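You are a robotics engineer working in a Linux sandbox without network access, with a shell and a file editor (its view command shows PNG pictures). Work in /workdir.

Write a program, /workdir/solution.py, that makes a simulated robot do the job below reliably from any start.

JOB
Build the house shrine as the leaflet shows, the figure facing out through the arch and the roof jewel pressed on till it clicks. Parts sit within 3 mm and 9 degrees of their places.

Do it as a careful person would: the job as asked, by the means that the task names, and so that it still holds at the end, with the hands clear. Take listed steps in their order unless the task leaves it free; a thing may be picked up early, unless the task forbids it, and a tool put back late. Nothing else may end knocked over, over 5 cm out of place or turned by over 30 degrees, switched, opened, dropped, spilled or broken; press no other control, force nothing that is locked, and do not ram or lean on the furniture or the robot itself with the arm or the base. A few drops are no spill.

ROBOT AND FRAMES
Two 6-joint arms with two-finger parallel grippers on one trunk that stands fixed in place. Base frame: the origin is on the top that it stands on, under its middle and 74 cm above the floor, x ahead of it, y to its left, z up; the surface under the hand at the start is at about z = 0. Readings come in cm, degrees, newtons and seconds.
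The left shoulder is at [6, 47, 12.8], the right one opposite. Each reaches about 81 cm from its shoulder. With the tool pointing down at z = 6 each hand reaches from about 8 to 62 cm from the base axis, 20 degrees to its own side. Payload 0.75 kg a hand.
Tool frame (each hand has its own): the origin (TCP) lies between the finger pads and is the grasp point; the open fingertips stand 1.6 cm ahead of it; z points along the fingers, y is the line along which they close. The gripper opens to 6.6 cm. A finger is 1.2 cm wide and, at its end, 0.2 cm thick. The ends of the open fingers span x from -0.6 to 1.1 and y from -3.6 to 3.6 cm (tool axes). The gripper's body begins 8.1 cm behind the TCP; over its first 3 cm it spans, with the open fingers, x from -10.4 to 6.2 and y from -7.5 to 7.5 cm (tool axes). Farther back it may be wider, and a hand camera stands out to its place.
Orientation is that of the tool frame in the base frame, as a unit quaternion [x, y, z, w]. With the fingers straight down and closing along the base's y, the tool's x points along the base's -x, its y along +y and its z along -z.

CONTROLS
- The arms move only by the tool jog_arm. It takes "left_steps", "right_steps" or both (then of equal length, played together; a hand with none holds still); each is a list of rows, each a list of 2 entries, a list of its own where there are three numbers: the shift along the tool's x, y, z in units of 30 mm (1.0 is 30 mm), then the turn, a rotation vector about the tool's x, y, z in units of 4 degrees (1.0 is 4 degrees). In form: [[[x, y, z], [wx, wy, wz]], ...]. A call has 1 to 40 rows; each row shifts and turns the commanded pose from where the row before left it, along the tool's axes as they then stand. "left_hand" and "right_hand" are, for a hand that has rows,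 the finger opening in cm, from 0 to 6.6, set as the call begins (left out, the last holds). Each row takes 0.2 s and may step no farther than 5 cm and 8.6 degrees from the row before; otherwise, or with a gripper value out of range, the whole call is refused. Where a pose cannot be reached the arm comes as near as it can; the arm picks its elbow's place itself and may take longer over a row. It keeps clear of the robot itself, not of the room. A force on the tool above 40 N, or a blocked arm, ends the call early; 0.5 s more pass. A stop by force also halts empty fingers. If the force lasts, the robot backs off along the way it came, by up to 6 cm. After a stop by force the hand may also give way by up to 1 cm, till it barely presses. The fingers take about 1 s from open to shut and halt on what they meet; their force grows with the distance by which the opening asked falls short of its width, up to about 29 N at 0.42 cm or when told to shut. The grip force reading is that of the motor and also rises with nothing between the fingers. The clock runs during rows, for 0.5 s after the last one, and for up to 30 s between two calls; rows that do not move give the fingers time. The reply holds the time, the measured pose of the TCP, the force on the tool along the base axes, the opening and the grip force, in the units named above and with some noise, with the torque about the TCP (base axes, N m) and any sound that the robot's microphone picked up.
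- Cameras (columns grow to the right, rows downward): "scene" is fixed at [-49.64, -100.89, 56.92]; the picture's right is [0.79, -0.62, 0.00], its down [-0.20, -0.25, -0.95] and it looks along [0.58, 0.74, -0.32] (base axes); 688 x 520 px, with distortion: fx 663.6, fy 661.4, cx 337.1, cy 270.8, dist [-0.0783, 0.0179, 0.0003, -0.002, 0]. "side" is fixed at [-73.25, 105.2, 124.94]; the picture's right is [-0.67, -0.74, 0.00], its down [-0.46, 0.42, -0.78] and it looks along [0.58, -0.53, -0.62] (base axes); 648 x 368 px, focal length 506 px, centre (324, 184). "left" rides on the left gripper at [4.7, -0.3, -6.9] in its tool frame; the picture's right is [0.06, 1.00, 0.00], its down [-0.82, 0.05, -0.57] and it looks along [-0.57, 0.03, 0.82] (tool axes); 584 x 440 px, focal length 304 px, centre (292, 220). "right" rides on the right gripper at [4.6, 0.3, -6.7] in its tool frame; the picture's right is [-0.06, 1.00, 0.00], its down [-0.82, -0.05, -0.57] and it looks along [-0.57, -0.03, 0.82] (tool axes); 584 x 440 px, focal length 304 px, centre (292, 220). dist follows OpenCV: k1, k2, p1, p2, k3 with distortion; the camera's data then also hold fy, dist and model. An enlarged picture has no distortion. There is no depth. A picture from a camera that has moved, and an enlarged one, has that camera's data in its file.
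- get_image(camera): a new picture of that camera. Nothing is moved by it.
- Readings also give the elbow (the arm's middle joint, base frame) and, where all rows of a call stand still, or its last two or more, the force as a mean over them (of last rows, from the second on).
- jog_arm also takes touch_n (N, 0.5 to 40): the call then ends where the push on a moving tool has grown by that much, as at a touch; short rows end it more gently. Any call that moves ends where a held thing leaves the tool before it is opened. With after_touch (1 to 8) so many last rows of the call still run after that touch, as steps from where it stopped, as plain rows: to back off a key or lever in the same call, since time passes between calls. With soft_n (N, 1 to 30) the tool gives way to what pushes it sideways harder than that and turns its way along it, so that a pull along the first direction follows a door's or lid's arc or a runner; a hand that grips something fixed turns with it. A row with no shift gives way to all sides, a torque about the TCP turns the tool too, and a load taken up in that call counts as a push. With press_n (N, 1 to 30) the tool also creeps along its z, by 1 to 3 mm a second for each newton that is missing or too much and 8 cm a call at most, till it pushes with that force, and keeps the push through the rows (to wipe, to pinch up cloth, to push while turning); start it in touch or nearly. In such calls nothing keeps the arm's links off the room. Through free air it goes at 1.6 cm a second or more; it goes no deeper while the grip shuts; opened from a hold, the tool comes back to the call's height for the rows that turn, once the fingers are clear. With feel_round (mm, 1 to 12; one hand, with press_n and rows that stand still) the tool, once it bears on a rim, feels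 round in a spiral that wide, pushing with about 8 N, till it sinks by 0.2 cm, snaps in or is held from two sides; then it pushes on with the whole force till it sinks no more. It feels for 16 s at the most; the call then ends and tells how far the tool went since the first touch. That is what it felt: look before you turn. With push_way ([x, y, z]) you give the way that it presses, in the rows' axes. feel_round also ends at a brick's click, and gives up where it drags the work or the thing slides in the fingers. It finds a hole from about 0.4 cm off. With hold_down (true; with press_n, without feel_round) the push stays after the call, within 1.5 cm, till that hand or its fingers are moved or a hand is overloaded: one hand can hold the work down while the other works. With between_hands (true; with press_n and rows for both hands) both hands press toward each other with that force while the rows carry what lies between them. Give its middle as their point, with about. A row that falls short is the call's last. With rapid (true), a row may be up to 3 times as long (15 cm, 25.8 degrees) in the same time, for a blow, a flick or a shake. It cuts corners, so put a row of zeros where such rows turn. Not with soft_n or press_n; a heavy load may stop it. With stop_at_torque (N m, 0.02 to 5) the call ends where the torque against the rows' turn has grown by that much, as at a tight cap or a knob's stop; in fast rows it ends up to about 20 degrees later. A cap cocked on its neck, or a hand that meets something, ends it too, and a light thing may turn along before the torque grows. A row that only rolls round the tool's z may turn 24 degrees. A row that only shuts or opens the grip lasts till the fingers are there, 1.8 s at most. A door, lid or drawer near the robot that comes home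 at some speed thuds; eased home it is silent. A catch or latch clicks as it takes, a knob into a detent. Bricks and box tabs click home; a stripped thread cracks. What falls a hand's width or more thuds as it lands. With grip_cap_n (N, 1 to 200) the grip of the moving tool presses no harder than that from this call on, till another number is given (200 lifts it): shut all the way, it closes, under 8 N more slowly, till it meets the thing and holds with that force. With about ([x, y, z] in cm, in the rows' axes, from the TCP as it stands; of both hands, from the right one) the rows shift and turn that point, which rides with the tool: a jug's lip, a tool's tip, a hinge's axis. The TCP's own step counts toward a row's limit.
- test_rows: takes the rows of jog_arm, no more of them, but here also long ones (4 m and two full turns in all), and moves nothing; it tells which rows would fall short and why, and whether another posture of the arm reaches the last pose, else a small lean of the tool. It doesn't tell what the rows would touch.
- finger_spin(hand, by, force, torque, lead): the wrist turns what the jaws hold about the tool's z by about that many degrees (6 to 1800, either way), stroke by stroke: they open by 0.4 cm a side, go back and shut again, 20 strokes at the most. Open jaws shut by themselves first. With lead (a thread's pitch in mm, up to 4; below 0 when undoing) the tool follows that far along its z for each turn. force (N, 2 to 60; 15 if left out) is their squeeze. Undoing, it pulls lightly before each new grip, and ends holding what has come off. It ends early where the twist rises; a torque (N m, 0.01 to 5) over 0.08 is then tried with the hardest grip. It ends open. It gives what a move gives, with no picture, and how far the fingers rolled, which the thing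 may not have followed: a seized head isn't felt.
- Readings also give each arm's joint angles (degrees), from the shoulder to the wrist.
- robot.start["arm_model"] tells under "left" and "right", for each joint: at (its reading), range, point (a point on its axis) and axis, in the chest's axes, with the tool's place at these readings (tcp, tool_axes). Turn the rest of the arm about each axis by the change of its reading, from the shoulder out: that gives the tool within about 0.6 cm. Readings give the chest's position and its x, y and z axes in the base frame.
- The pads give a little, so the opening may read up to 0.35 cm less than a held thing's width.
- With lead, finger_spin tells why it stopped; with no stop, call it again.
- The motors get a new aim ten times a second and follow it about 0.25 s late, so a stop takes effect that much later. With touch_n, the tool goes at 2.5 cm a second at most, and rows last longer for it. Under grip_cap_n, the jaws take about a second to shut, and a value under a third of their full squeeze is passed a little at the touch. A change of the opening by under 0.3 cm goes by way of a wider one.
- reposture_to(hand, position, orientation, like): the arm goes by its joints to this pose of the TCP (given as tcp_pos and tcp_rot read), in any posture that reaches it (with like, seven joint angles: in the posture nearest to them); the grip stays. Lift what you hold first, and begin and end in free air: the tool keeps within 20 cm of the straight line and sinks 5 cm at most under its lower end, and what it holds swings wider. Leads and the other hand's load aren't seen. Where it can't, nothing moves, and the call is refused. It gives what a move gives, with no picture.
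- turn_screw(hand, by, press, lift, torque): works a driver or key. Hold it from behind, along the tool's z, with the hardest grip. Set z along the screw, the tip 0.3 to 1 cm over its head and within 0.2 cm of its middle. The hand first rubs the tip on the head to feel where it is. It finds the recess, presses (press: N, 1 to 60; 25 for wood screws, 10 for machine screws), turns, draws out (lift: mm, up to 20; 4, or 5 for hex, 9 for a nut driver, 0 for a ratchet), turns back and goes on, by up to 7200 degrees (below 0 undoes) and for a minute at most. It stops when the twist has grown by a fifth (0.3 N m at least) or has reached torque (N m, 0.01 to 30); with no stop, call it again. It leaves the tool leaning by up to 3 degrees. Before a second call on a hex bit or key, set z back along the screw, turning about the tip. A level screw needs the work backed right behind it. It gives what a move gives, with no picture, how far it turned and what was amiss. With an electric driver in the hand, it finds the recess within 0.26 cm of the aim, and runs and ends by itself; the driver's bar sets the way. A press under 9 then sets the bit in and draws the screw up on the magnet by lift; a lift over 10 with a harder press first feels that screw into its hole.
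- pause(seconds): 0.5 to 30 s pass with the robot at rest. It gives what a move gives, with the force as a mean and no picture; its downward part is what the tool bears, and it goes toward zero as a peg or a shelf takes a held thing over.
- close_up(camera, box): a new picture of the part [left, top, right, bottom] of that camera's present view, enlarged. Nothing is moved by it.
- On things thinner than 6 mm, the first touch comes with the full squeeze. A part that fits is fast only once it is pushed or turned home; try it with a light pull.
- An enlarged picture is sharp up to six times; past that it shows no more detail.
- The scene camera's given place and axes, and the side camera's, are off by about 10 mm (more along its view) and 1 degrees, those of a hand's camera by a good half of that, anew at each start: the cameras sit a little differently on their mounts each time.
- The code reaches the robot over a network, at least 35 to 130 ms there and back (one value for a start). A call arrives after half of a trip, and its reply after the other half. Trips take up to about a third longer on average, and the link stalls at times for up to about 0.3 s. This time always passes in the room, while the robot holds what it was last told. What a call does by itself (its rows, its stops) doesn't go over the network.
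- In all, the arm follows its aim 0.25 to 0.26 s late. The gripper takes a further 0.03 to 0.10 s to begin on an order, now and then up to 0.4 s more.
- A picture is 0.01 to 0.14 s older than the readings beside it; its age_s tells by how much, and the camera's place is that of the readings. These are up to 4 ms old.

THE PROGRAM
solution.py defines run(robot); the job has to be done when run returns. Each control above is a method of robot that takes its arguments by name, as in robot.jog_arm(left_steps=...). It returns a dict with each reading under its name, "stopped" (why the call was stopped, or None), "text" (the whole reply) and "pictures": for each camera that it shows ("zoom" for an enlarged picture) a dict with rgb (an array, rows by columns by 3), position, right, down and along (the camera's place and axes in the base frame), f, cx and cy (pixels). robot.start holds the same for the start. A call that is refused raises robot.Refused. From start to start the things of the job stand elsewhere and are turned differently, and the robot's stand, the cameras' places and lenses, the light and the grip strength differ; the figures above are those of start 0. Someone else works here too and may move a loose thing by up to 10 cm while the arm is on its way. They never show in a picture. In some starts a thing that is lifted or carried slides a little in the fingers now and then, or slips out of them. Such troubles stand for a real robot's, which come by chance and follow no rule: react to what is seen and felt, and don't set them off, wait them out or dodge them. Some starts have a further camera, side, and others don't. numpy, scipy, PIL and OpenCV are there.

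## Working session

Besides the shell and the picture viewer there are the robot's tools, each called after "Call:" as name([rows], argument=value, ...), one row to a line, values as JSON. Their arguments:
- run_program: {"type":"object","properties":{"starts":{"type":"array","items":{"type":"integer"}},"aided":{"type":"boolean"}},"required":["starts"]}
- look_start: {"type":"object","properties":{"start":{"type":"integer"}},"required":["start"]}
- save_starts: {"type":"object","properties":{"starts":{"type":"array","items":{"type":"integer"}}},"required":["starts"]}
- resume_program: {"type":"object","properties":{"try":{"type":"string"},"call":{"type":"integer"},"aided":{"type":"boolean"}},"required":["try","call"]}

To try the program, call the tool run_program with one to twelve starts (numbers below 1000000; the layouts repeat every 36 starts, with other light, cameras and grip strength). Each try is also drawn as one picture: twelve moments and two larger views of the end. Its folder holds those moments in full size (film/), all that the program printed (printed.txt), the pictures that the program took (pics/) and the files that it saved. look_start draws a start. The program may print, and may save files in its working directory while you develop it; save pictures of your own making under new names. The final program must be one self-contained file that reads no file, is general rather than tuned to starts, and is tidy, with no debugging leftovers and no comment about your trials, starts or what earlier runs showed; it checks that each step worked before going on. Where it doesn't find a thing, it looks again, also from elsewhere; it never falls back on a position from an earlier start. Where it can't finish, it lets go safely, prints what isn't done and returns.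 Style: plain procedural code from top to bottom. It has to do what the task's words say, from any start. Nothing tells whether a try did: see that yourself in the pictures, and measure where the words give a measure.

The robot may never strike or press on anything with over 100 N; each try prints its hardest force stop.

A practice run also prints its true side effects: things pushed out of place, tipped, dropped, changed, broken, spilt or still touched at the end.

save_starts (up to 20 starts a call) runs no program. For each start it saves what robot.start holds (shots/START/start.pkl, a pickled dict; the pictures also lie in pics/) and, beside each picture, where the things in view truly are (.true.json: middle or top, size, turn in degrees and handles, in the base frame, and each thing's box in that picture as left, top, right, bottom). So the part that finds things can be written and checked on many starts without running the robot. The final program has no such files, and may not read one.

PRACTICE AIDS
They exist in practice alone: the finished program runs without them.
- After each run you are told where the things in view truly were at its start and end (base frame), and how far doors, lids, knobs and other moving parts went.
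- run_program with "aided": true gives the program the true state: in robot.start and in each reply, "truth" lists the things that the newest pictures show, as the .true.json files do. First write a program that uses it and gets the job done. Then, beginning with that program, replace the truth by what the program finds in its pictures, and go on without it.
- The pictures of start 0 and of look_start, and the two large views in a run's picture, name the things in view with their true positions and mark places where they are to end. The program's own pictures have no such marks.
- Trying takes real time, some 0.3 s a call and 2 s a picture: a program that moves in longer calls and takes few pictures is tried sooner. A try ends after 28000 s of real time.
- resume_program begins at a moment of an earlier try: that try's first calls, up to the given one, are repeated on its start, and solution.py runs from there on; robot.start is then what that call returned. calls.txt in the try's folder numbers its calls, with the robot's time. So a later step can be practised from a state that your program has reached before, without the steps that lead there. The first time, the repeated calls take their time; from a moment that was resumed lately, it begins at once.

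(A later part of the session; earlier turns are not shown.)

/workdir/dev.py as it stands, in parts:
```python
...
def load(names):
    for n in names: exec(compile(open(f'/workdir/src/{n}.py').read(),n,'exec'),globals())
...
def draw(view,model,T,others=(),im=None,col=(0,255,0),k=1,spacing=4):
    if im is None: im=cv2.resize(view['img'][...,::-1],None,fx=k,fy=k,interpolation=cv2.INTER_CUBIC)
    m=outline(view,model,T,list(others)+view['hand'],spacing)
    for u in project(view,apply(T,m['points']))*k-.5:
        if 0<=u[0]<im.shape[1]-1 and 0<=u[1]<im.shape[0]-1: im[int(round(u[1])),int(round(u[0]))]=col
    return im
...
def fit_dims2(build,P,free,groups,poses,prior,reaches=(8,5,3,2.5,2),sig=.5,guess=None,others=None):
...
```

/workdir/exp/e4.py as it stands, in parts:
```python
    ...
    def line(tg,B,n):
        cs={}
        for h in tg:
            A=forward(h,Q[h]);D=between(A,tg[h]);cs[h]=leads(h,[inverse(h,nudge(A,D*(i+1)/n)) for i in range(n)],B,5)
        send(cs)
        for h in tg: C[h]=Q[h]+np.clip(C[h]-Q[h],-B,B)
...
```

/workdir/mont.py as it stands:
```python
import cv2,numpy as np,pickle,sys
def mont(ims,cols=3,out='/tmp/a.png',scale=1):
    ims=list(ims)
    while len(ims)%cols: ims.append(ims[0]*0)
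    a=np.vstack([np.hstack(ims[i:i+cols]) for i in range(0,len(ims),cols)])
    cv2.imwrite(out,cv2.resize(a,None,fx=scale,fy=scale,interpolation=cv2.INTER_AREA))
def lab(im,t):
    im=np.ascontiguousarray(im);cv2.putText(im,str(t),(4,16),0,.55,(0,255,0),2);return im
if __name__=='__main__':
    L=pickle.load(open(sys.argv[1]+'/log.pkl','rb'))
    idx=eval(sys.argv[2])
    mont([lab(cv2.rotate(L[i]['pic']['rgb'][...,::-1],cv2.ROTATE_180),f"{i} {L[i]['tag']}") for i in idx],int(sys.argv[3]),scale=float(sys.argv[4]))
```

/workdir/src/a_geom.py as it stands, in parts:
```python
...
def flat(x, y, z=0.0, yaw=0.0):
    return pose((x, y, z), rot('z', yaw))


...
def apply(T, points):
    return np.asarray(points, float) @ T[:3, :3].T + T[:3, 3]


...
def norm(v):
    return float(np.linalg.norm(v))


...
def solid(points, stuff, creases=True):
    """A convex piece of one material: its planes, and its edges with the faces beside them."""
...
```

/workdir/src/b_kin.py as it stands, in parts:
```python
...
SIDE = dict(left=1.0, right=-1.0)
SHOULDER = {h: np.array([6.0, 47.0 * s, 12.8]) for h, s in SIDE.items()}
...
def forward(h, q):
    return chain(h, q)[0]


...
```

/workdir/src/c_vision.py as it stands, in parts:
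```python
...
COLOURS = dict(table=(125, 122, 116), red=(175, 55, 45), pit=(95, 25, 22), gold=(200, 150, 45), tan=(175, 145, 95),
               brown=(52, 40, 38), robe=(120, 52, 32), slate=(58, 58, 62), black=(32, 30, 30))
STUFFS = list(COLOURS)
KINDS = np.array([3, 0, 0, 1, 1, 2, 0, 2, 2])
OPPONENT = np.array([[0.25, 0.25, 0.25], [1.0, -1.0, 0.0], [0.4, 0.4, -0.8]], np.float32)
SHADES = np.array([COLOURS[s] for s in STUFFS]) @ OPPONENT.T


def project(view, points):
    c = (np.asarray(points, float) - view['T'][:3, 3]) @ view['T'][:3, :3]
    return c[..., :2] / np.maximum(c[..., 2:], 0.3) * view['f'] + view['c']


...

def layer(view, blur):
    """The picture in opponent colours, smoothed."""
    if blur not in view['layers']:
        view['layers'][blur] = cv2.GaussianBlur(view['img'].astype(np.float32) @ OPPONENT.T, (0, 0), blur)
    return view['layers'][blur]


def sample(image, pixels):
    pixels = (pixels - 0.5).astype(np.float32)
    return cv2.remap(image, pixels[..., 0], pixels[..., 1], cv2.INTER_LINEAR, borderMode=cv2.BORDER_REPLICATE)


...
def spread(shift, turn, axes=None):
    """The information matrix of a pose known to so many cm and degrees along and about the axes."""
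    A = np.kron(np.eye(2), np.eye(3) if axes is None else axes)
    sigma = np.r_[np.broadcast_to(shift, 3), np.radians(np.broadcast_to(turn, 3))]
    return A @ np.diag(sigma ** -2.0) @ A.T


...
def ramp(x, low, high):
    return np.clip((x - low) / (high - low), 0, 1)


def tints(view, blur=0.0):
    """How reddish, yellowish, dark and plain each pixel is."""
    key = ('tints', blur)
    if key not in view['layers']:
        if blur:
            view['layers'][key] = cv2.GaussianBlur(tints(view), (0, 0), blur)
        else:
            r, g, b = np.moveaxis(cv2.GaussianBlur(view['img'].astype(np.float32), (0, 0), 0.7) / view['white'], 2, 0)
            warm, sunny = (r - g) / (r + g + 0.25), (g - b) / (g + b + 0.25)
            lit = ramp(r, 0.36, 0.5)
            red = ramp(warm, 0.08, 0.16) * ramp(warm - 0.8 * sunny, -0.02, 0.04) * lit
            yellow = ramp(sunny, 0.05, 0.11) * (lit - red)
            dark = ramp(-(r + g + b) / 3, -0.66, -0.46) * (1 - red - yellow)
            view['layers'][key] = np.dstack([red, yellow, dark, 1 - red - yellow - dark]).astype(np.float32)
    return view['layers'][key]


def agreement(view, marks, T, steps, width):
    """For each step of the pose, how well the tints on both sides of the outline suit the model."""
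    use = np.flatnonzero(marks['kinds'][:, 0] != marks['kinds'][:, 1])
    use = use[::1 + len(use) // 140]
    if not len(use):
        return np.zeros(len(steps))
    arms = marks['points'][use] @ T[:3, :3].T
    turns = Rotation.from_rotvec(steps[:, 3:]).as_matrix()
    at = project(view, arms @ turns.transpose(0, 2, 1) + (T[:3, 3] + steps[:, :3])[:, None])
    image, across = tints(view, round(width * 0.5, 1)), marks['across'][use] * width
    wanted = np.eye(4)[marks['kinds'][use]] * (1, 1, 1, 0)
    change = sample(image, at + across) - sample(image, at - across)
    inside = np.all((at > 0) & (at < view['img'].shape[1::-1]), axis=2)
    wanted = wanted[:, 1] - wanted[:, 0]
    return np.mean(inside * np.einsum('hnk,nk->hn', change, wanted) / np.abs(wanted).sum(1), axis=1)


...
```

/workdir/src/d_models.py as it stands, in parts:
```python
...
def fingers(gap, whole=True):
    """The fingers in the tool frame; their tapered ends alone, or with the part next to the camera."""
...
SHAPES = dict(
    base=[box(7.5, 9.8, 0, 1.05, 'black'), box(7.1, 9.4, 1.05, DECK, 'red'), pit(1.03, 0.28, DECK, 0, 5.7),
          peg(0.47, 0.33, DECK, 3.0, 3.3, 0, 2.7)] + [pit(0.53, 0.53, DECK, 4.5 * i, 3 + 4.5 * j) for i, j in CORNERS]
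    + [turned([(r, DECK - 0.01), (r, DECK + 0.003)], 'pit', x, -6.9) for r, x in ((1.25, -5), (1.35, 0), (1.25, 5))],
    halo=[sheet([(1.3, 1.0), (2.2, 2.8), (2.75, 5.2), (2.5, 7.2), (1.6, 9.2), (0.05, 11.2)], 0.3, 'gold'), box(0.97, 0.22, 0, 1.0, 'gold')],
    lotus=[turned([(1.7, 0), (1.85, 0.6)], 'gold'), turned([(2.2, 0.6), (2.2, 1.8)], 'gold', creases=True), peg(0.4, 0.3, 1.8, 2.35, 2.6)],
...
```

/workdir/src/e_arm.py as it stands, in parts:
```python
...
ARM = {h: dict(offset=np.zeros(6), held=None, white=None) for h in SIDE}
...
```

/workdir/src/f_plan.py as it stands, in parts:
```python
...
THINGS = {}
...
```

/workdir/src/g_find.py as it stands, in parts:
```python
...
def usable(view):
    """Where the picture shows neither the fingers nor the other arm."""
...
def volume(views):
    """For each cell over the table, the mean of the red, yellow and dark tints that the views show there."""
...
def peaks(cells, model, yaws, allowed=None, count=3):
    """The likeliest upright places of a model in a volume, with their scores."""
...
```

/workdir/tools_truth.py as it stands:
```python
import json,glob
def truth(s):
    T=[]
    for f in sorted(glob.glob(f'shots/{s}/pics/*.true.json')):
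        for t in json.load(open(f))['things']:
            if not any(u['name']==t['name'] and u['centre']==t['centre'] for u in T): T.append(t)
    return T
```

```bash
cd /workdir; ls runs | grep 014; ls -la runs/014_start0 runs/014_start3 2>/dev/null | head -40; cat runs/014_start0/printed.txt 2>/dev/null | head; free -m; cat /sys/fs/cgroup/memory.events /sys/fs/cgroup/memory.peak /sys/fs/cgroup/memory.max 2>/dev/null; dmesg 2>/dev/null | tail -5; df -h /workdir | tail -1
```

```text
014_start0
014_start1
014_start13
014_start15
014_start2
014_start23
014_start29
014_start3
014_start33
014_start35
014_start5
014_start8
runs/014_start0:
total 68
drwxr-xr-x  4 agent agent  4096 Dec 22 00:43 .
drwxr-xr-x 36 agent agent  4096 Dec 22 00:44 ..
drwxr-xr-x  2 agent agent  4096 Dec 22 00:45 .link
drwxr-xr-x  2 agent agent  4096 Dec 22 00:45 pics
-rw-r--r--  1 agent agent   998 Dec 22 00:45 printed.txt
-rw-r--r--  1 agent agent 47097 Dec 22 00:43 solution.py

runs/014_start3:
total 21280
drwxr-xr-x  4 agent agent     4096 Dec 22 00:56 .
drwxr-xr-x 36 agent agent     4096 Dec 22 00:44 ..
-rw-r--r--  1 agent agent      891 Jan  1  1970 calls.txt
drwxr-xr-x  2 agent agent     4096 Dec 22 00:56 film
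-rw-r--r--  1 agent agent  1401583 Jan  1  1970 film.png
-rw-r--r--  1 agent agent 20309587 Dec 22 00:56 log.pkl
drwxr-xr-x  2 agent agent     4096 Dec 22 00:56 pics
-rw-r--r--  1 agent agent     1511 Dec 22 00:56 printed.txt
-rw-r--r--  1 agent agent    47097 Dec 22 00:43 solution.py
look left 1 5.5 1.4 [62.5  5.6 81.1 18.  82.5 73.4]
look left 2 11.0 3.1 [ 39.4  15.5  77.7  46.   76.6 110.4]
look left 3 18.0 5.5 [ 74.  -29.2 118.4  -0.4  59.   67.4]
look left 4 22.9 7.0 [2.700e+01 1.000e-01 1.056e+02 5.180e+01 8.330e+01 2.840e+01]
look left 5 28.9 9.0 [48.1  8.  78.8 16.6 99.4 -8.6]
look left 6 33.4 10.7 [ 19.7 -19.5 114.3  33.4  99.2 -41.9]
look left 7 39.2 12.8 [ 57.9 -50.9 131.6  10.1  64.9 -53.3]
look left 8 43.0 13.7 [ 26.3 -13.9 109.2  25.2  84.6 -92.7]
look left 9 46.3 14.5 [  32.    11.5   77.9   27.1   98.2 -109. ]
look left 10 52.6 15.6 [  94.7   30.4   48.6  -28.6   99.8 -161.4]
               total        used        free      shared  buff/cache   available
Mem:            3984         259        3831          13          35        3725
Swap:              0           0           0
/dev/vda        252G  2.2G   79G   3% /
```

```bash
cd /workdir; rm -rf runs/014_start{0,1,2,5,8,23,29,33}
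python3 - <<'EOF'
import re
s=open('src/c_vision.py').read()
old=s[s.index("def layer(view, blur):"):s.index("def sample(image")]
new='''def cached(view, key, make):
    """A picture derived from the view; the latest few are kept."""
    if key not in view['layers']:
        view['layers'][key] = make()
        RECENT.append((view['layers'], key))
        if len(RECENT) > 14:
            layers, old = RECENT.pop(0)
            layers.pop(old, None)
    return view['layers'][key]


def layer(view, blur):
    """The picture in opponent colours, smoothed."""
    return cached(view, blur, lambda: cv2.GaussianBlur(view['img'].astype(np.float32) @ OPPONENT.T, (0, 0), blur))


'''
s=s.replace(old,new)
old=s[s.index("def tints(view"):s.index("def agreement(")]
new='''def sharp_tints(view):
    r, g, b = cv2.split(cv2.GaussianBlur(view['img'].astype(np.float32), (0, 0), 0.7) / view['white'])
    warm, sunny = (r - g) / (r + g + 0.25), (g - b) / (g + b + 0.25)
    lit = ramp(r, 0.36, 0.5)
    red = ramp(warm, 0.08, 0.16) * ramp(warm - 0.8 * sunny, -0.02, 0.04) * lit
    yellow = ramp(sunny, 0.05, 0.11) * (lit - red)
    dark = ramp(-(r + g + b) / 3, -0.66, -0.46) * (1 - red - yellow)
    return cv2.merge([red, yellow, dark, 1 - red - yellow - dark])


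def tints(view, blur):
    """How reddish, yellowish, dark and plain each pixel is."""
    return cached(view, ('tints', blur), lambda: cv2.GaussianBlur(cached(view, 'tints', lambda: sharp_tints(view)), (0, 0), blur))


'''
s=s.replace(old,new)
s=s.replace("SHADES = np.array([COLOURS[s] for s in STUFFS]) @ OPPONENT.T\n","SHADES = np.array([COLOURS[s] for s in STUFFS]) @ OPPONENT.T\nRECENT = []\n")
open('src/c_vision.py','w').write(s)
EOF
cat >> dev.py <<'EOF'
def restore(path):
    "load a log of e6 kind: sets ARM/SHOULDER/THINGS, returns log with usable views"
    L=pickle.load(open(path if path.endswith('.pkl') else path+'/log.pkl','rb'))
    for h in SIDE: ARM[h].update(L['ARM'][h]); SHOULDER[h][:]=L['SHOULDER'][h]
    THINGS.clear(); THINGS.update(L['THINGS'])
    for k in ('views','close'):
        for v in L.get(k) or []:
            v['layers']={}; v['hand']=[(fingers(v['gap']),forward(v['arm'],v['read']+ARM[v['arm']]['offset']))]
    return L
EOF
python3 - <<'EOF'
import resource
from dev import *
print(resource.getrusage(0).ru_maxrss/1e3)
L=restore('runs/014_start3')
V=L['views']
ims=[]
for i,v in enumerate(V):
    im=draw(v,SHAPES['base'],THINGS['base'])
    ims.append(lab(cv2.rotate(im,cv2.ROTATE_180),f"{i} {v['arm']}"))
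mont(ims,5,scale=.62)
EOF
```

```text
87.644
```

View /tmp/a.png

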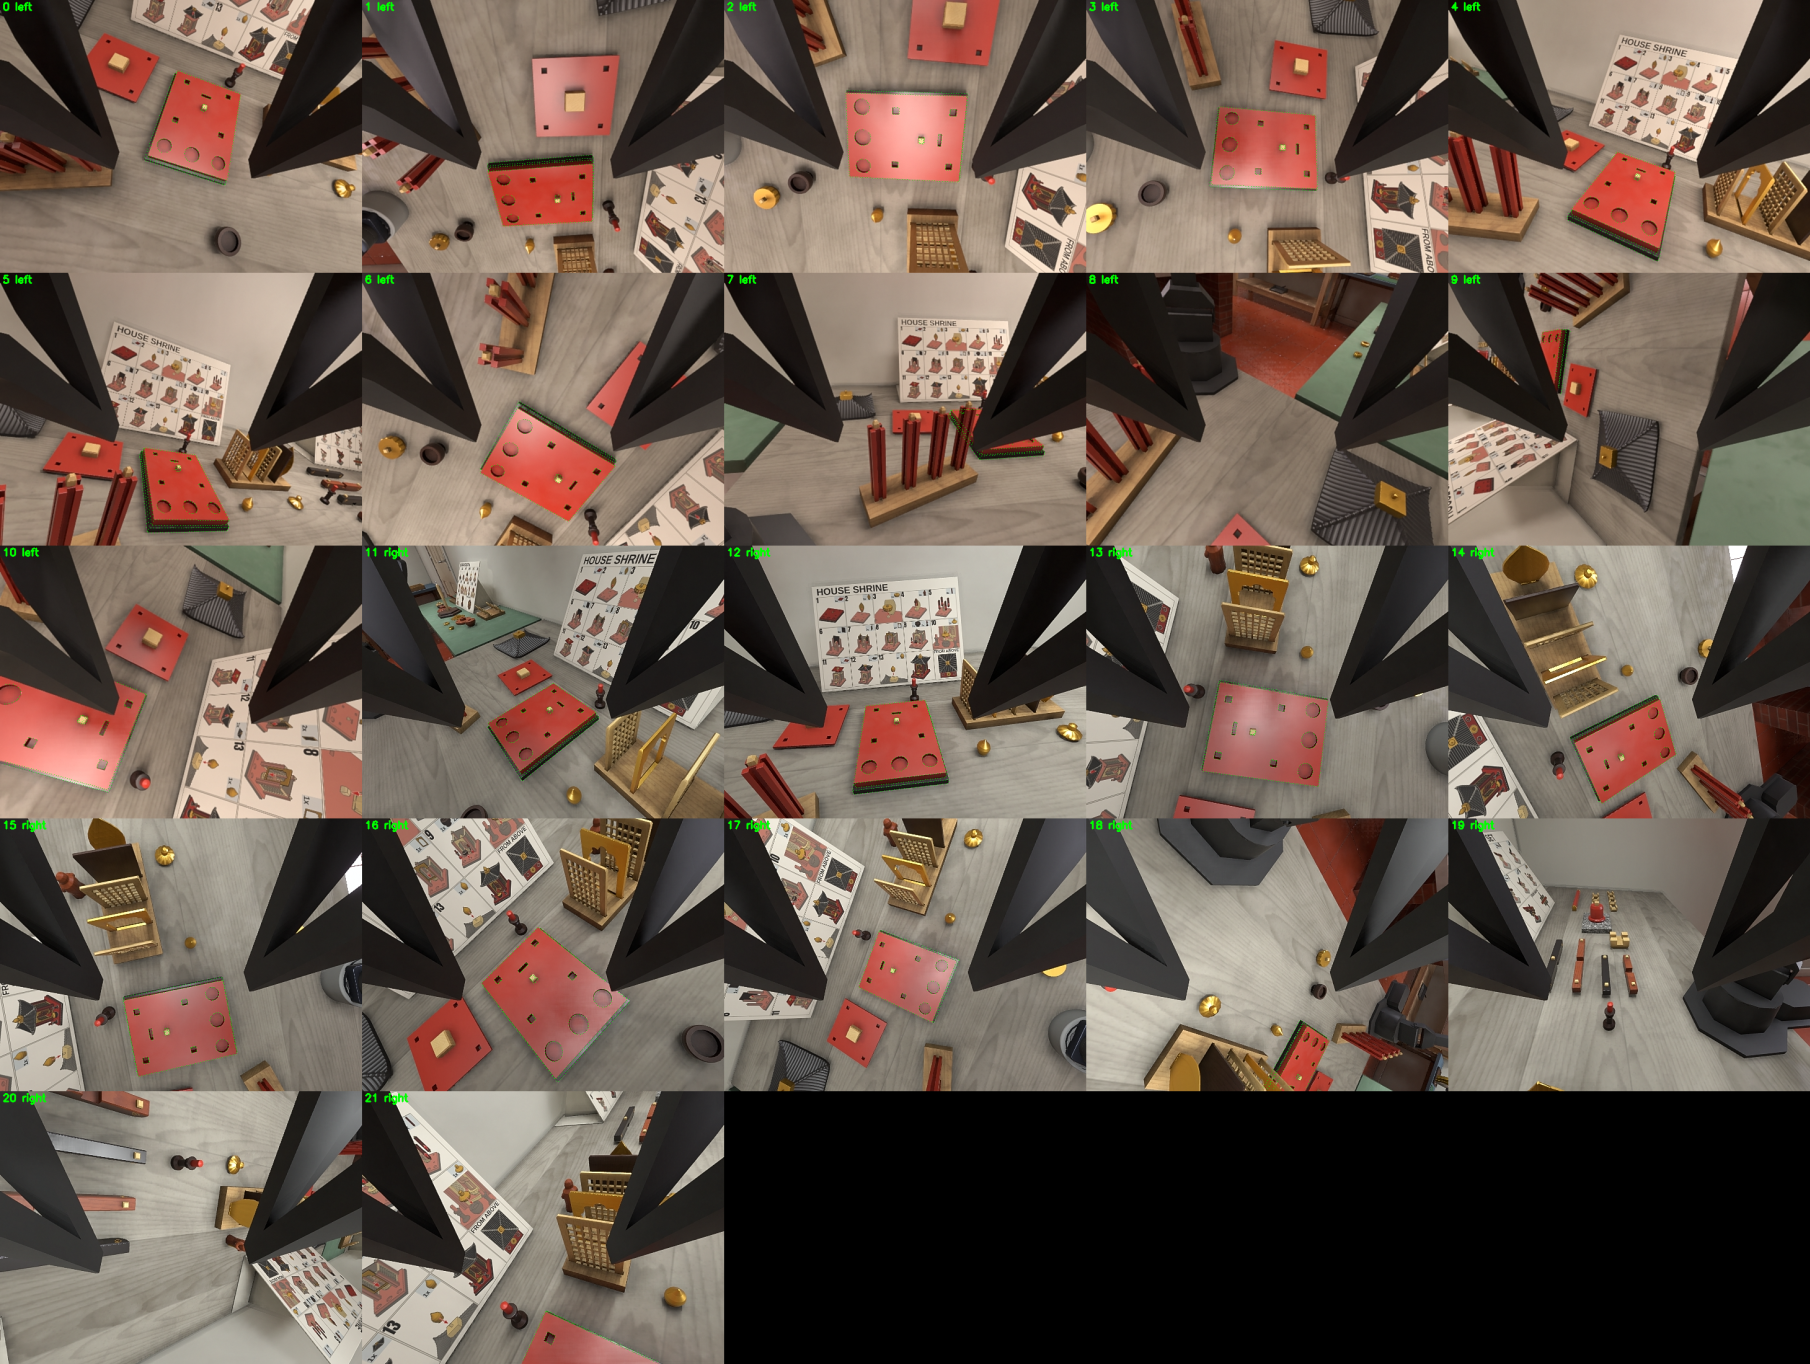

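```bash
cd /workdir; cat > /tmp/t1.py <<'EOF'
from dev import *
import time,sys
from tools_truth import truth
def shifted(model,T):
    return [solid(apply(T,p['points']),p['stuff']) for p in model]
ims=[]
for s in (3,13,15,35):
    L=restore(f'runs/014_start{s}');V=L['views']
    t=time.time();C=volume(V);print('vol',time.time()-t)
    top=np.dstack([C[0,1:8].mean(0)*0+C[2,1:6].mean(0),C[1,1:6].mean(0),C[0,1:6].mean(0)])
    ims.append(np.uint8(np.clip(top[::-1,::-1]*300,0,255)))
    T=truth(s)
    for k,yaws in (('lotus',[0]),('figure',[0,60,120]),('candlestick',[0]),('bowl',[0]),('lid',[0]),('jewel',[0]),('ceiling',range(0,90,10)),('roof',range(0,90,10))):
        p=peaks(C,SHAPES[k],yaws,count=4)
        print(k,[(round(a,2),b[:2,3].tolist()) for a,b in p],[t['centre'][:2] for t in T if k in t['name']])
mont(ims,2,scale=3)
EOF
python3 /tmp/t1.py 2>&1 || (cp /tmp/t1.py t1.py; python3 t1.py; rm t1.py)
```

```text
vol 5.844936847686768
lotus [(0.35, [37.5, -14.0]), (0.31, [42.5, -14.0]), (0.31, [37.5, -18.0]), (0.29, [22.0, 16.0])] [[9.2, -10.7]]
figure [(0.39, [21.5, 16.0]), (0.33, [20.0, 21.0]), (0.31, [35.5, -3.5]), (0.31, [42.5, -3.5])] [[49.5, -26.9]]
candlestick [(0.54, [47.5, -2.5]), (0.17, [17.0, -6.0]), (0.16, [56.5, -13.0]), (0.16, [21.5, 16.5])] [[33.6, -45.4], [48.3, -2.8]]
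bowl [(0.41, [16.5, -6.5]), (0.39, [47.5, -2.0]), (0.29, [58.0, -14.0]), (0.23, [57.5, 46.0])] []
lid [(0.44, [30.0, -13.0]), (0.39, [32.0, -31.0]), (0.38, [41.5, 21.0]), (0.36, [37.0, -13.5])] []
jewel [(0.78, [30.0, -13.0]), (0.55, [56.0, 2.5]), (0.44, [23.5, 15.5]), (0.42, [41.5, 20.5])] []
ceiling [(0.7, [41.5, 20.5]), (0.6, [38.0, 3.0]), (0.59, [31.0, 3.0]), (0.55, [33.5, 2.5])] [[41.9, 20.4]]
roof [(0.26, [52.0, 40.0]), (0.24, [53.0, 34.5]), (0.23, [51.0, 36.0]), (0.23, [53.5, 37.5])] [[52.8, 40.2]]
vol 7.214379787445068
lotus [(0.41, [37.5, 21.5]), (0.38, [15.0, -5.5]), (0.33, [18.5, 21.5]), (0.33, [20.5, 25.5])] [[15.1, -5.0]]
figure [(0.41, [15.5, 19.5]), (0.38, [18.0, 24.0]), (0.31, [32.5, 5.0]), (0.31, [40.0, 19.5])] [[58.6, -21.3]]
candlestick [(0.4, [31.5, -13.5]), (0.37, [50.5, -15.5]), (0.24, [40.5, 32.5]), (0.17, [49.0, 34.5])] [[50.3, -15.6], [31.3, -13.3]]
bowl [(0.34, [50.0, -15.0]), (0.33, [40.5, 32.0]), (0.26, [40.5, 45.5]), (0.25, [40.5, 38.0])] []
lid [(0.56, [37.0, 22.5]), (0.4, [44.5, -16.0]), (0.4, [17.0, 17.5]), (0.4, [18.5, 21.5])] []
jewel [(0.66, [44.5, -16.0]), (0.58, [37.5, 22.0]), (0.43, [17.0, 16.5]), (0.43, [55.5, 6.5])] []
ceiling [(0.82, [37.0, 21.5]), (0.63, [36.5, 0.5]), (0.62, [44.0, -0.5]), (0.6, [37.0, -2.0])] [[37.0, 21.7]]
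roof [(0.45, [44.5, 42.0]), (0.43, [44.5, 39.5]), (0.41, [47.0, 39.0]), (0.4, [45.0, 37.0])] [[44.3, 42.1]]
vol 6.2772345542907715
lotus [(0.41, [46.5, -24.0]), (0.35, [28.0, -28.0]), (0.34, [32.5, -11.0]), (0.34, [46.0, -16.0])] [[46.8, -24.1]]
figure [(0.36, [56.5, -25.5]), (0.33, [13.5, 22.5]), (0.27, [16.0, -2.0]), (0.27, [16.0, 27.0])] [[57.3, -25.8]]
candlestick [(0.42, [20.0, -9.5]), (0.21, [9.0, -32.0]), (0.2, [19.5, -25.0]), (0.16, [41.5, -50.0])] [[20.4, -9.9], [9.2, -32.3]]
bowl [(0.57, [19.5, -26.0]), (0.32, [20.0, -23.5]), (0.26, [41.5, -50.5]), (0.26, [21.0, -9.0])] []
lid [(0.48, [44.5, 6.5]), (0.47, [46.5, -16.0]), (0.39, [27.5, -28.5]), (0.38, [47.0, -25.0])] []
jewel [(0.71, [44.0, 6.5]), (0.43, [46.5, -16.0]), (0.36, [47.0, -23.0]), (0.36, [31.5, -10.0])] []
ceiling [(0.59, [37.0, 25.0]), (0.57, [25.5, 7.5]), (0.57, [18.5, 5.0]), (0.53, [20.5, 6.5])] [[37.3, 24.9]]
roof [(0.26, [9.0, -46.5]), (0.23, [10.5, -44.5]), (0.23, [9.0, -49.0]), (0.22, [9.0, -51.5])] [[41.9, 46.5]]
vol 6.806482791900635
lotus [(0.41, [17.5, 11.0]), (0.33, [39.5, 18.5]), (0.29, [28.0, 20.5]), (0.25, [35.0, -22.5])] [[17.0, 10.5]]
figure [(0.42, [37.0, -15.5]), (0.38, [27.0, 22.0]), (0.32, [33.5, -7.0]), (0.31, [27.0, 26.5])] [[36.5, -16.1]]
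candlestick [(0.35, [25.0, -7.5]), (0.17, [23.5, -44.5]), (0.14, [42.5, 29.5]), (0.13, [51.0, -28.0])] [[24.5, -8.2], [22.6, -44.7]]
bowl [(0.29, [51.5, -28.5]), (0.23, [25.0, -6.5]), (0.17, [41.5, 29.0]), (0.15, [38.5, 41.0])] []
lid [(0.46, [39.5, 19.0]), (0.37, [17.0, 11.5]), (0.37, [28.5, 20.5]), (0.31, [24.0, -28.0])] []
jewel [(0.44, [39.5, 18.5]), (0.41, [29.0, 20.0]), (0.4, [29.0, 22.5]), (0.39, [56.0, 3.0])] []
ceiling [(0.73, [39.0, 18.5]), (0.58, [43.5, 2.5]), (0.58, [36.5, 1.5]), (0.54, [37.5, -1.0])] [[39.0, 18.0]]
roof [(0.25, [45.0, 39.5]), (0.21, [9.0, -46.0]), (0.21, [9.5, -48.5]), (0.2, [11.0, -44.5])] [[44.7, 38.9]]
```

View /tmp/a.png

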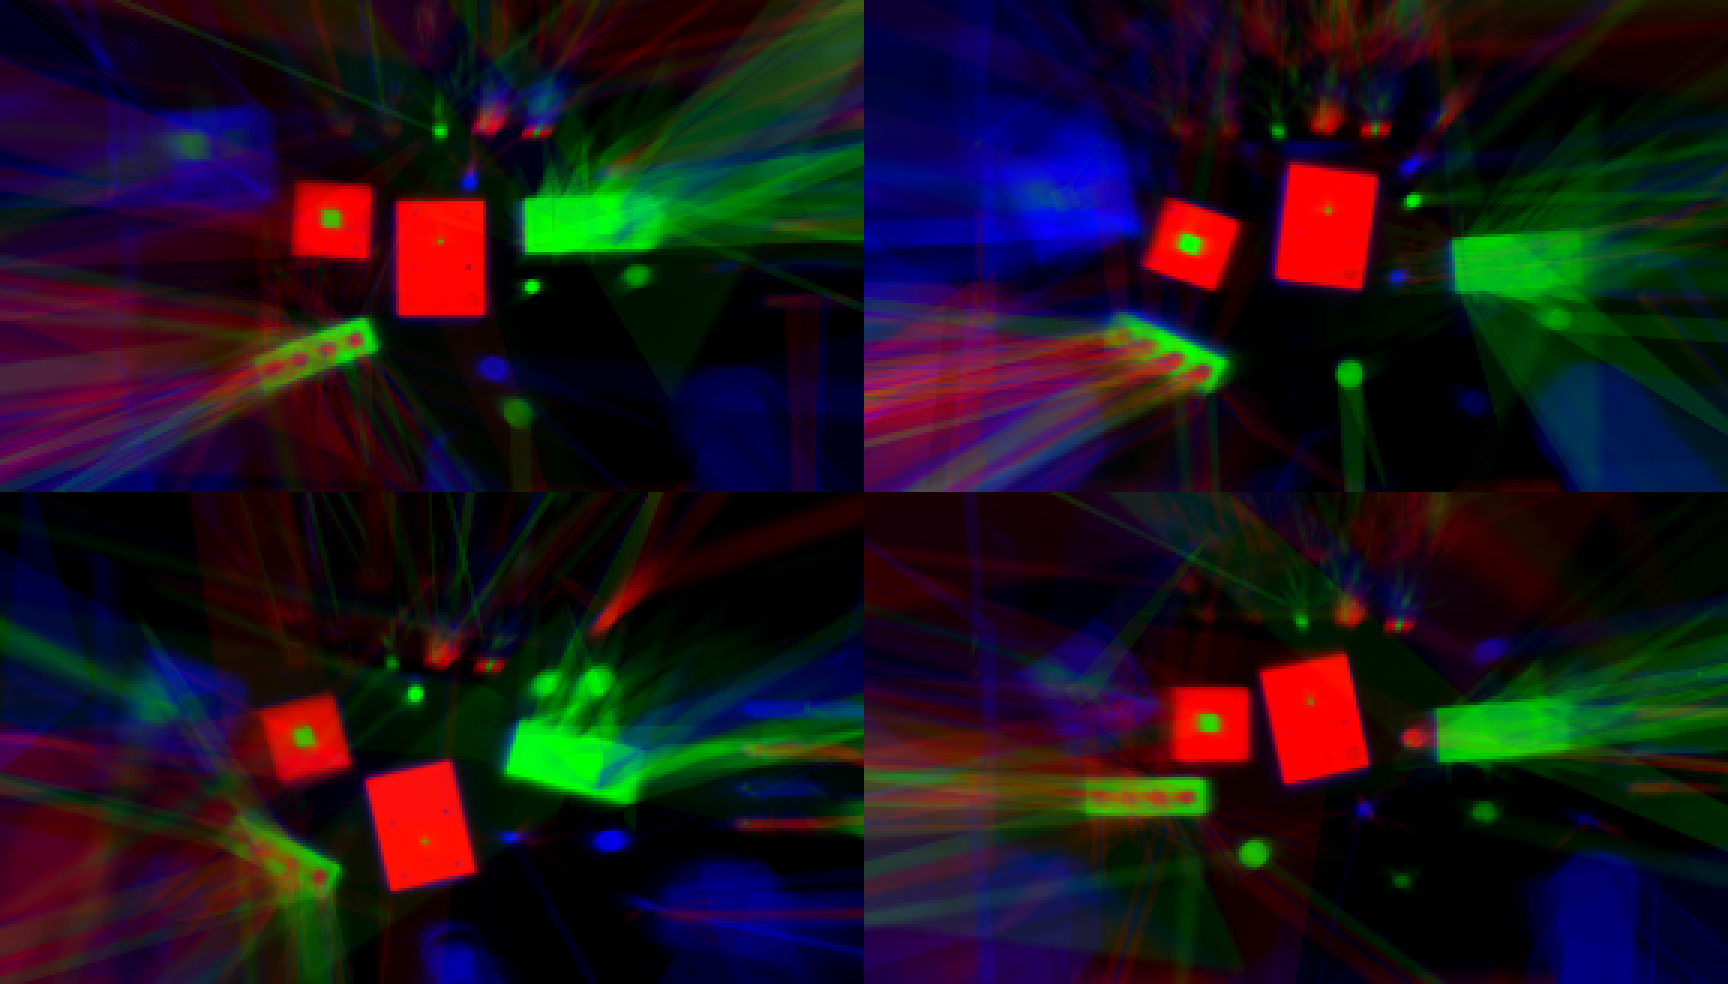

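```bash
cd /workdir; cat exp/e5.py; for s in 0 36 72; do head -c 1500 runs/013_start$s/printed.txt; echo; done
```

```text
import pickle,os,re
BAND=np.array([0.17,0.75,0.42,0.18,0.3,0.15])
def run(robot):
    print(os.getcwd())
    m=re.search(r'start(\d+)',os.getcwd());var=int(m.group(1))//36 if m else int(robot.start['left_ft_force'][0]*10)%6
    r=robot.start; rd=lambda r,h:pose(r[h+'_tcp_pos'],Rotation.from_quat(r[h+'_tcp_rot']).as_matrix())
    C={h:rd(r,h) for h in SIDE};L=[]
    def send(cs,tag=None):
        rows={}
        for h,c in cs.items():
            P=[C[h]]+c;C[h]=c[-1]
            D=[inv(a)@b for a,b in zip(P,P[1:])]
            rows[h+'_steps']=[[(d[:3,3]/3).tolist(),(np.degrees(to_vec(d[:3,:3]))/4).tolist()] for d in D]
        r=robot.jog_arm(**rows)
        if r['stopped']: print('STOP',r['stopped'])
        if tag is not None: L.append((tag,dict(C),{h:rd(r,h) for h in SIDE}))
    T0=dict(left=pose((45,13,23),aim(-30,10)),right=pose((40,-14,22),aim(70,0)))
    send({h:[nudge(C[h],between(C[h],T0[h])*(i+1)/30) for i in range(30)] for h in SIDE})
    mv=lambda T,x,y,z:nudge(T,np.r_[x,y,z,0,0,0])
    for k in range(30):
        cs={};E={}
        for h in SIDE:
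            T=E[h]=mv(T0[h],.04*np.clip(k-9,0,10),.04*np.clip(k-19,0,10),0);q=inverse(h,T)
            J=lambda s:forward(h,q+s)
            down=np.sign(inverse(h,mv(T,0,0,-1))-q+1e-6)
            cs[h]=[[mv(T,0,0,1.5),T],
                   [mv(T,0,0,1),mv(T,0,0,2.5),mv(T,0,0,1.5),mv(T,0,0,.6),T],
                   [mv(T,.4,.4*SIDE[h],1),mv(T,.5,.5*SIDE[h],2.5),mv(T,.3,.3*SIDE[h],1.5),mv(T,0,0,.6),T],
                   [mv(T,0,0,1),mv(forward(h,q-down*(2*BAND+.3)),0,0,1.5),mv(forward(h,q-down*(2*BAND+.3)),0,0,1),mv(T,0,0,.6),T],
                   [mv(J(BAND*2.5),0,0,2),mv(J(-BAND*2.2),0,0,2),mv(J(BAND*1.9),0,0,2),mv(J(-BAND*1.6),0,0,2),mv(J(BAND*1.3),0,0,2),mv(T,0,0,2),mv(T,0,0,1.2),mv(T,0,0,.6),T],
                   [mv(T,0,0,1),mv(T,0,0,2)]+[mv(T,0,0,z) for z in(1.6,1.2,.9,.6,.3,0)]][var]
        send(cs,0)
        send({h:[mv(E[h],0,0,-.6)] for h in SIDE},1)
    pickle.dump((var,L),open('L.pkl','wb'))
/workdir/runs/013_start0

/workdir/runs/013_start36

/workdir/runs/013_start72
```

```bash
cd /workdir; python3 - <<'EOF'
import pickle
L=pickle.load(open('runs/008_start0/log.pkl','rb'))
print([(i,l['tag']) for i,l in enumerate(L)])
EOF
cat runs/014_start3/calls.txt | head -8
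```

```text
[(0, 'figtop'), (1, 'figtopz'), (2, 'figside'), (3, 'figsidez'), (4, 'figside2'), (5, 'figside2z'), (6, 'lotustop'), (7, 'lotustopz'), (8, 'racktop'), (9, 'racktopz'), (10, 'halo'), (11, 'haloz'), (12, 'rackside'), (13, 'racksidez'), (14, 'bowlside'), (15, 'bowlsidez'), (16, 'bowltop'), (17, 'bowltopz'), (18, 'lidside'), (19, 'lidsidez'), (20, 'lidtop'), (21, 'lidtopz'), (22, 'small'), (23, 'smallz'), (24, 'smallz'), (25, 'posttop'), (26, 'posttopz'), (27, 'posttopz'), (28, 'postside'), (29, 'postsidez'), (30, 'ceiltop'), (31, 'ceiltopz'), (32, 'ceilside'), (33, 'ceilsidez'), (34, 'rooftop'), (35, 'rooftopz'), (36, 'roofside'), (37, 'roofsidez'), (38, 'roofsidez')]
1 2.7 s jog_arm
2 5.8 s jog_arm
3 5.9 s get_image
4 11.3 s jog_arm
5 11.4 s get_image
6 16.0 s jog_arm
7 16.1 s get_image
8 20.0 s jog_arm
```

```bash
cd /workdir; cat > t.py <<'EOF'
from dev import *
ims=[]
for s in (3,13,15,35):
    L=restore(f'runs/014_start{s}');V=L['views']
    X,Y=np.meshgrid(np.arange(80,-12,-.2),np.arange(75,-75,-.2),indexing='ij')
    P=np.dstack([X,Y,0*X]);S=[]
    for v in V:
        uv=project(v,P);im=sample(v['img'].astype(np.float32)/v['white']*120,uv)
        ok=(sample(usable(v),uv)>.9)&np.all((uv>0)&(uv<(584,440)),2)&((P-v['T'][:3,3])@v['T'][:3,2]>5)&(np.linalg.norm(P-v['T'][:3,3],axis=2)<60)
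        im[~ok]=np.nan;S.append(im)
    im=np.uint8(np.clip(np.nan_to_num(np.nanmedian(S,0)),0,255))[...,::-1].copy()
    for x in range(0,80,10): cv2.line(im,(0,int((80-x)*5)),(12,int((80-x)*5)),(0,255,0));cv2.putText(im,str(x),(14,int((80-x)*5)+4),0,.4,(0,255,0))
    for y in range(-70,80,10): cv2.line(im,(int((75-y)*5),0),(int((75-y)*5),10),(0,255,0));cv2.putText(im,str(y),(int((75-y)*5)-10,22),0,.4,(0,255,0))
    ims.append(im)
mont(ims,2,scale=1.2)
EOF
python3 t.py 2>&1 | grep -v -i warn
```

```text
  im=np.uint8(np.clip(np.nan_to_num(np.nanmedian(S,0)),0,255))[...,::-1].copy()
```

View /tmp/a.png

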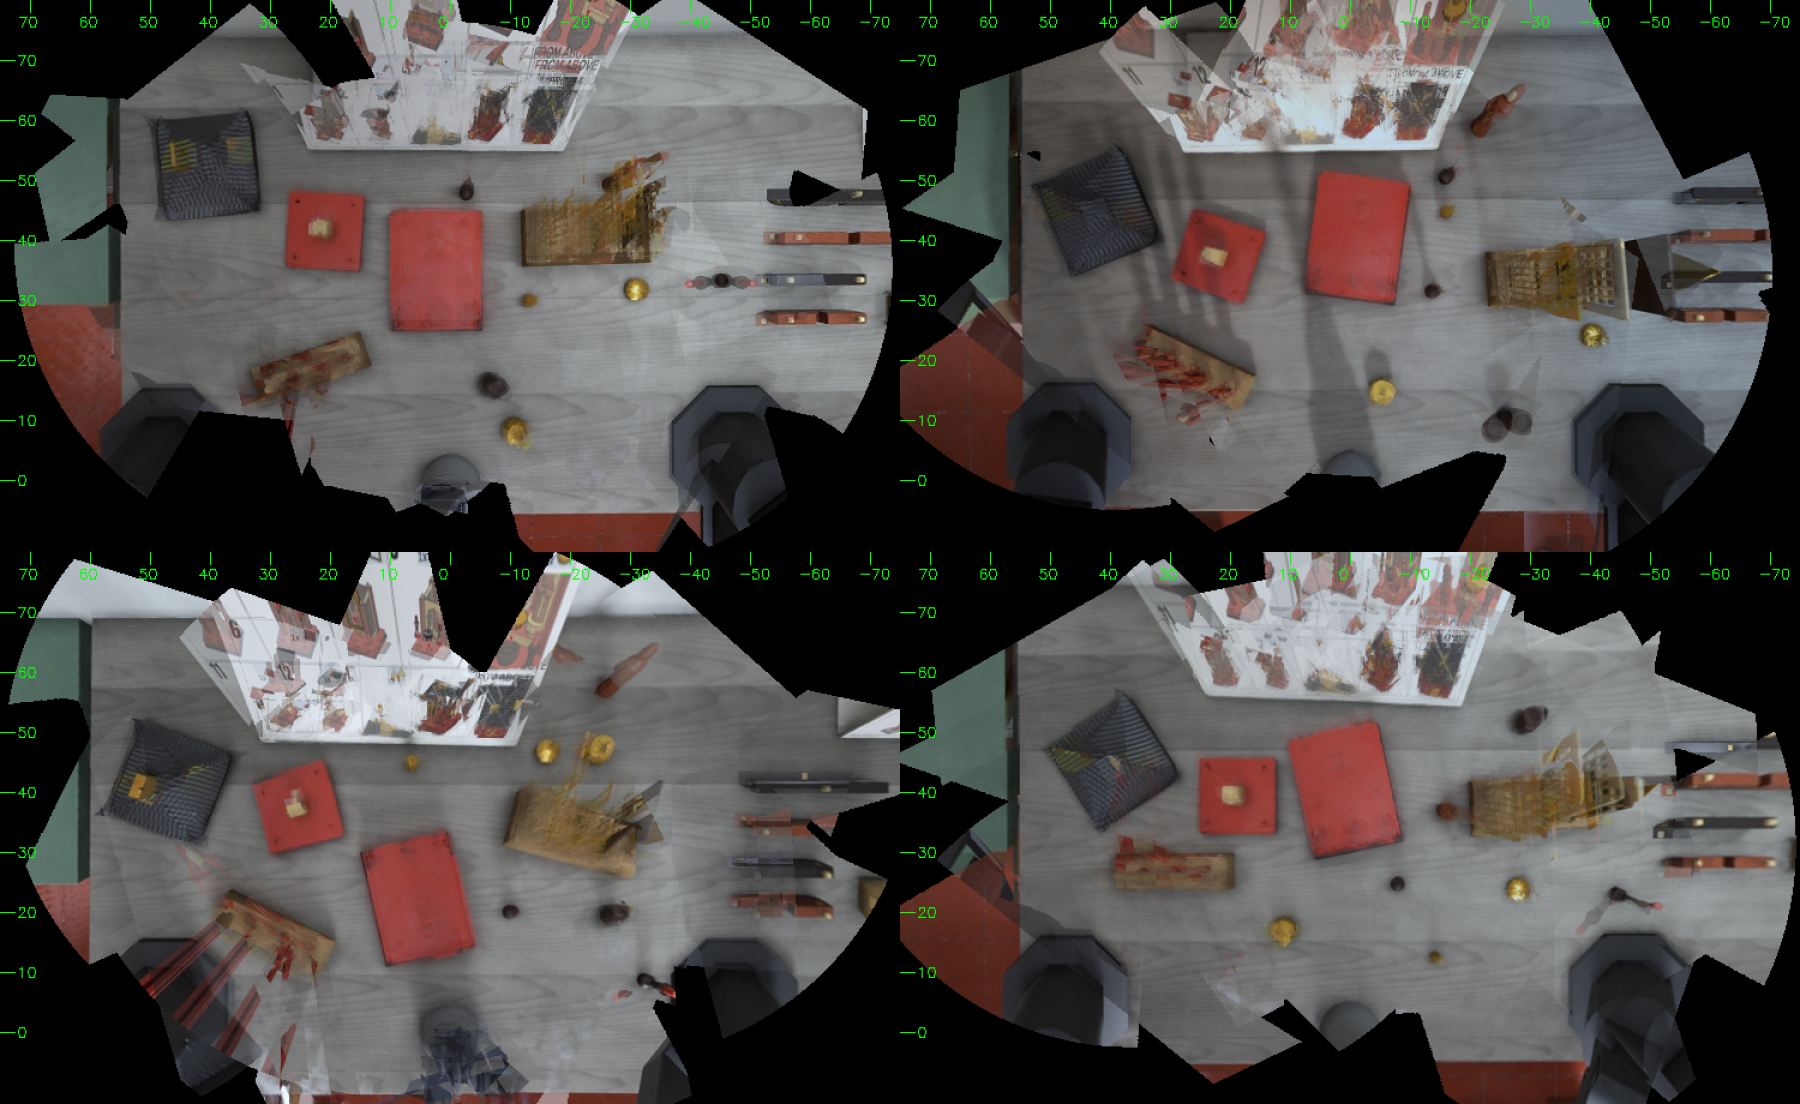

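```bash
cd /workdir; python3 - <<'EOF'
s=open('src/c_vision.py').read()
s=s.replace("black=(32, 30, 30))","black=(32, 30, 30), paper=(200, 196, 190))").replace("KINDS = np.array([3, 0, 0, 1, 1, 2, 0, 2, 2])","KINDS = np.array([3, 0, 0, 1, 1, 2, 0, 2, 2, 3])")
open('src/c_vision.py','w').write(s)
EOF
cat > t.py <<'EOF'
from dev import *
def build(P,v=None):
    return [solid([(x+dx,y,z) for x,z in ((0,0),(P['d'],P['h'])) for y in (-P['w'],P['w']) for dx in (0,.1)],'paper')]
ims=[]
for s,g in ((3,(55,2.4,0)),(13,(55,6.4,1)),(15,(48.3,10.3,-1)),(35,(55.3,2.8,-2))):
    L=restore(f'runs/014_start{s}');V=L['views']
    best=None
    for d in (8,11,14,17):
        P=dict(d=d,h=np.sqrt(30**2-d*d),w=21.3)
        P,T=fit_dims2(build,P,list(P),[V],[flat(g[0],g[1],0,g[2])],spread((1,1,.02),(.02,.02,2)),reaches=(25,15,8,4,3),sig=3)
    ims+=[cv2.rotate(draw(v,build(P),T[0]),cv2.ROTATE_180) for v in V[11:14]]
mont(ims,4,scale=.7)
EOF
python3 t.py
```

```text
d=9.368(0.087) h=26.542(0.026) w=20.920(0.023) [0.74]
d=13.953(0.081) h=26.385(0.024) w=21.028(0.015) [0.91]
d=14.573(0.049) h=26.331(0.024) w=21.065(0.014) [0.97]
d=13.367(0.047) h=24.186(0.027) w=21.069(0.014) [0.9]
d=9.257(0.124) h=26.512(0.026) w=20.971(0.020) [0.68]
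d=14.563(0.078) h=26.202(0.030) w=21.068(0.014) [0.88]
d=14.682(0.069) h=26.179(0.029) w=21.066(0.013) [0.88]
d=13.729(0.067) h=24.440(0.042) w=21.067(0.014) [0.86]
d=9.141(0.099) h=26.687(0.065) w=20.885(0.024) [0.65]
d=13.631(0.075) h=25.457(0.061) w=21.066(0.015) [0.88]
d=13.043(0.067) h=24.228(0.047) w=21.070(0.015) [0.89]
d=13.025(0.066) h=24.172(0.044) w=21.070(0.015) [0.89]
d=8.848(0.101) h=26.844(0.031) w=20.933(0.020) [0.67]
d=13.207(0.094) h=26.516(0.030) w=21.001(0.014) [0.81]
d=14.633(0.057) h=26.326(0.030) w=21.113(0.013) [0.87]
d=13.451(0.054) h=24.237(0.028) w=21.117(0.013) [0.87]
```

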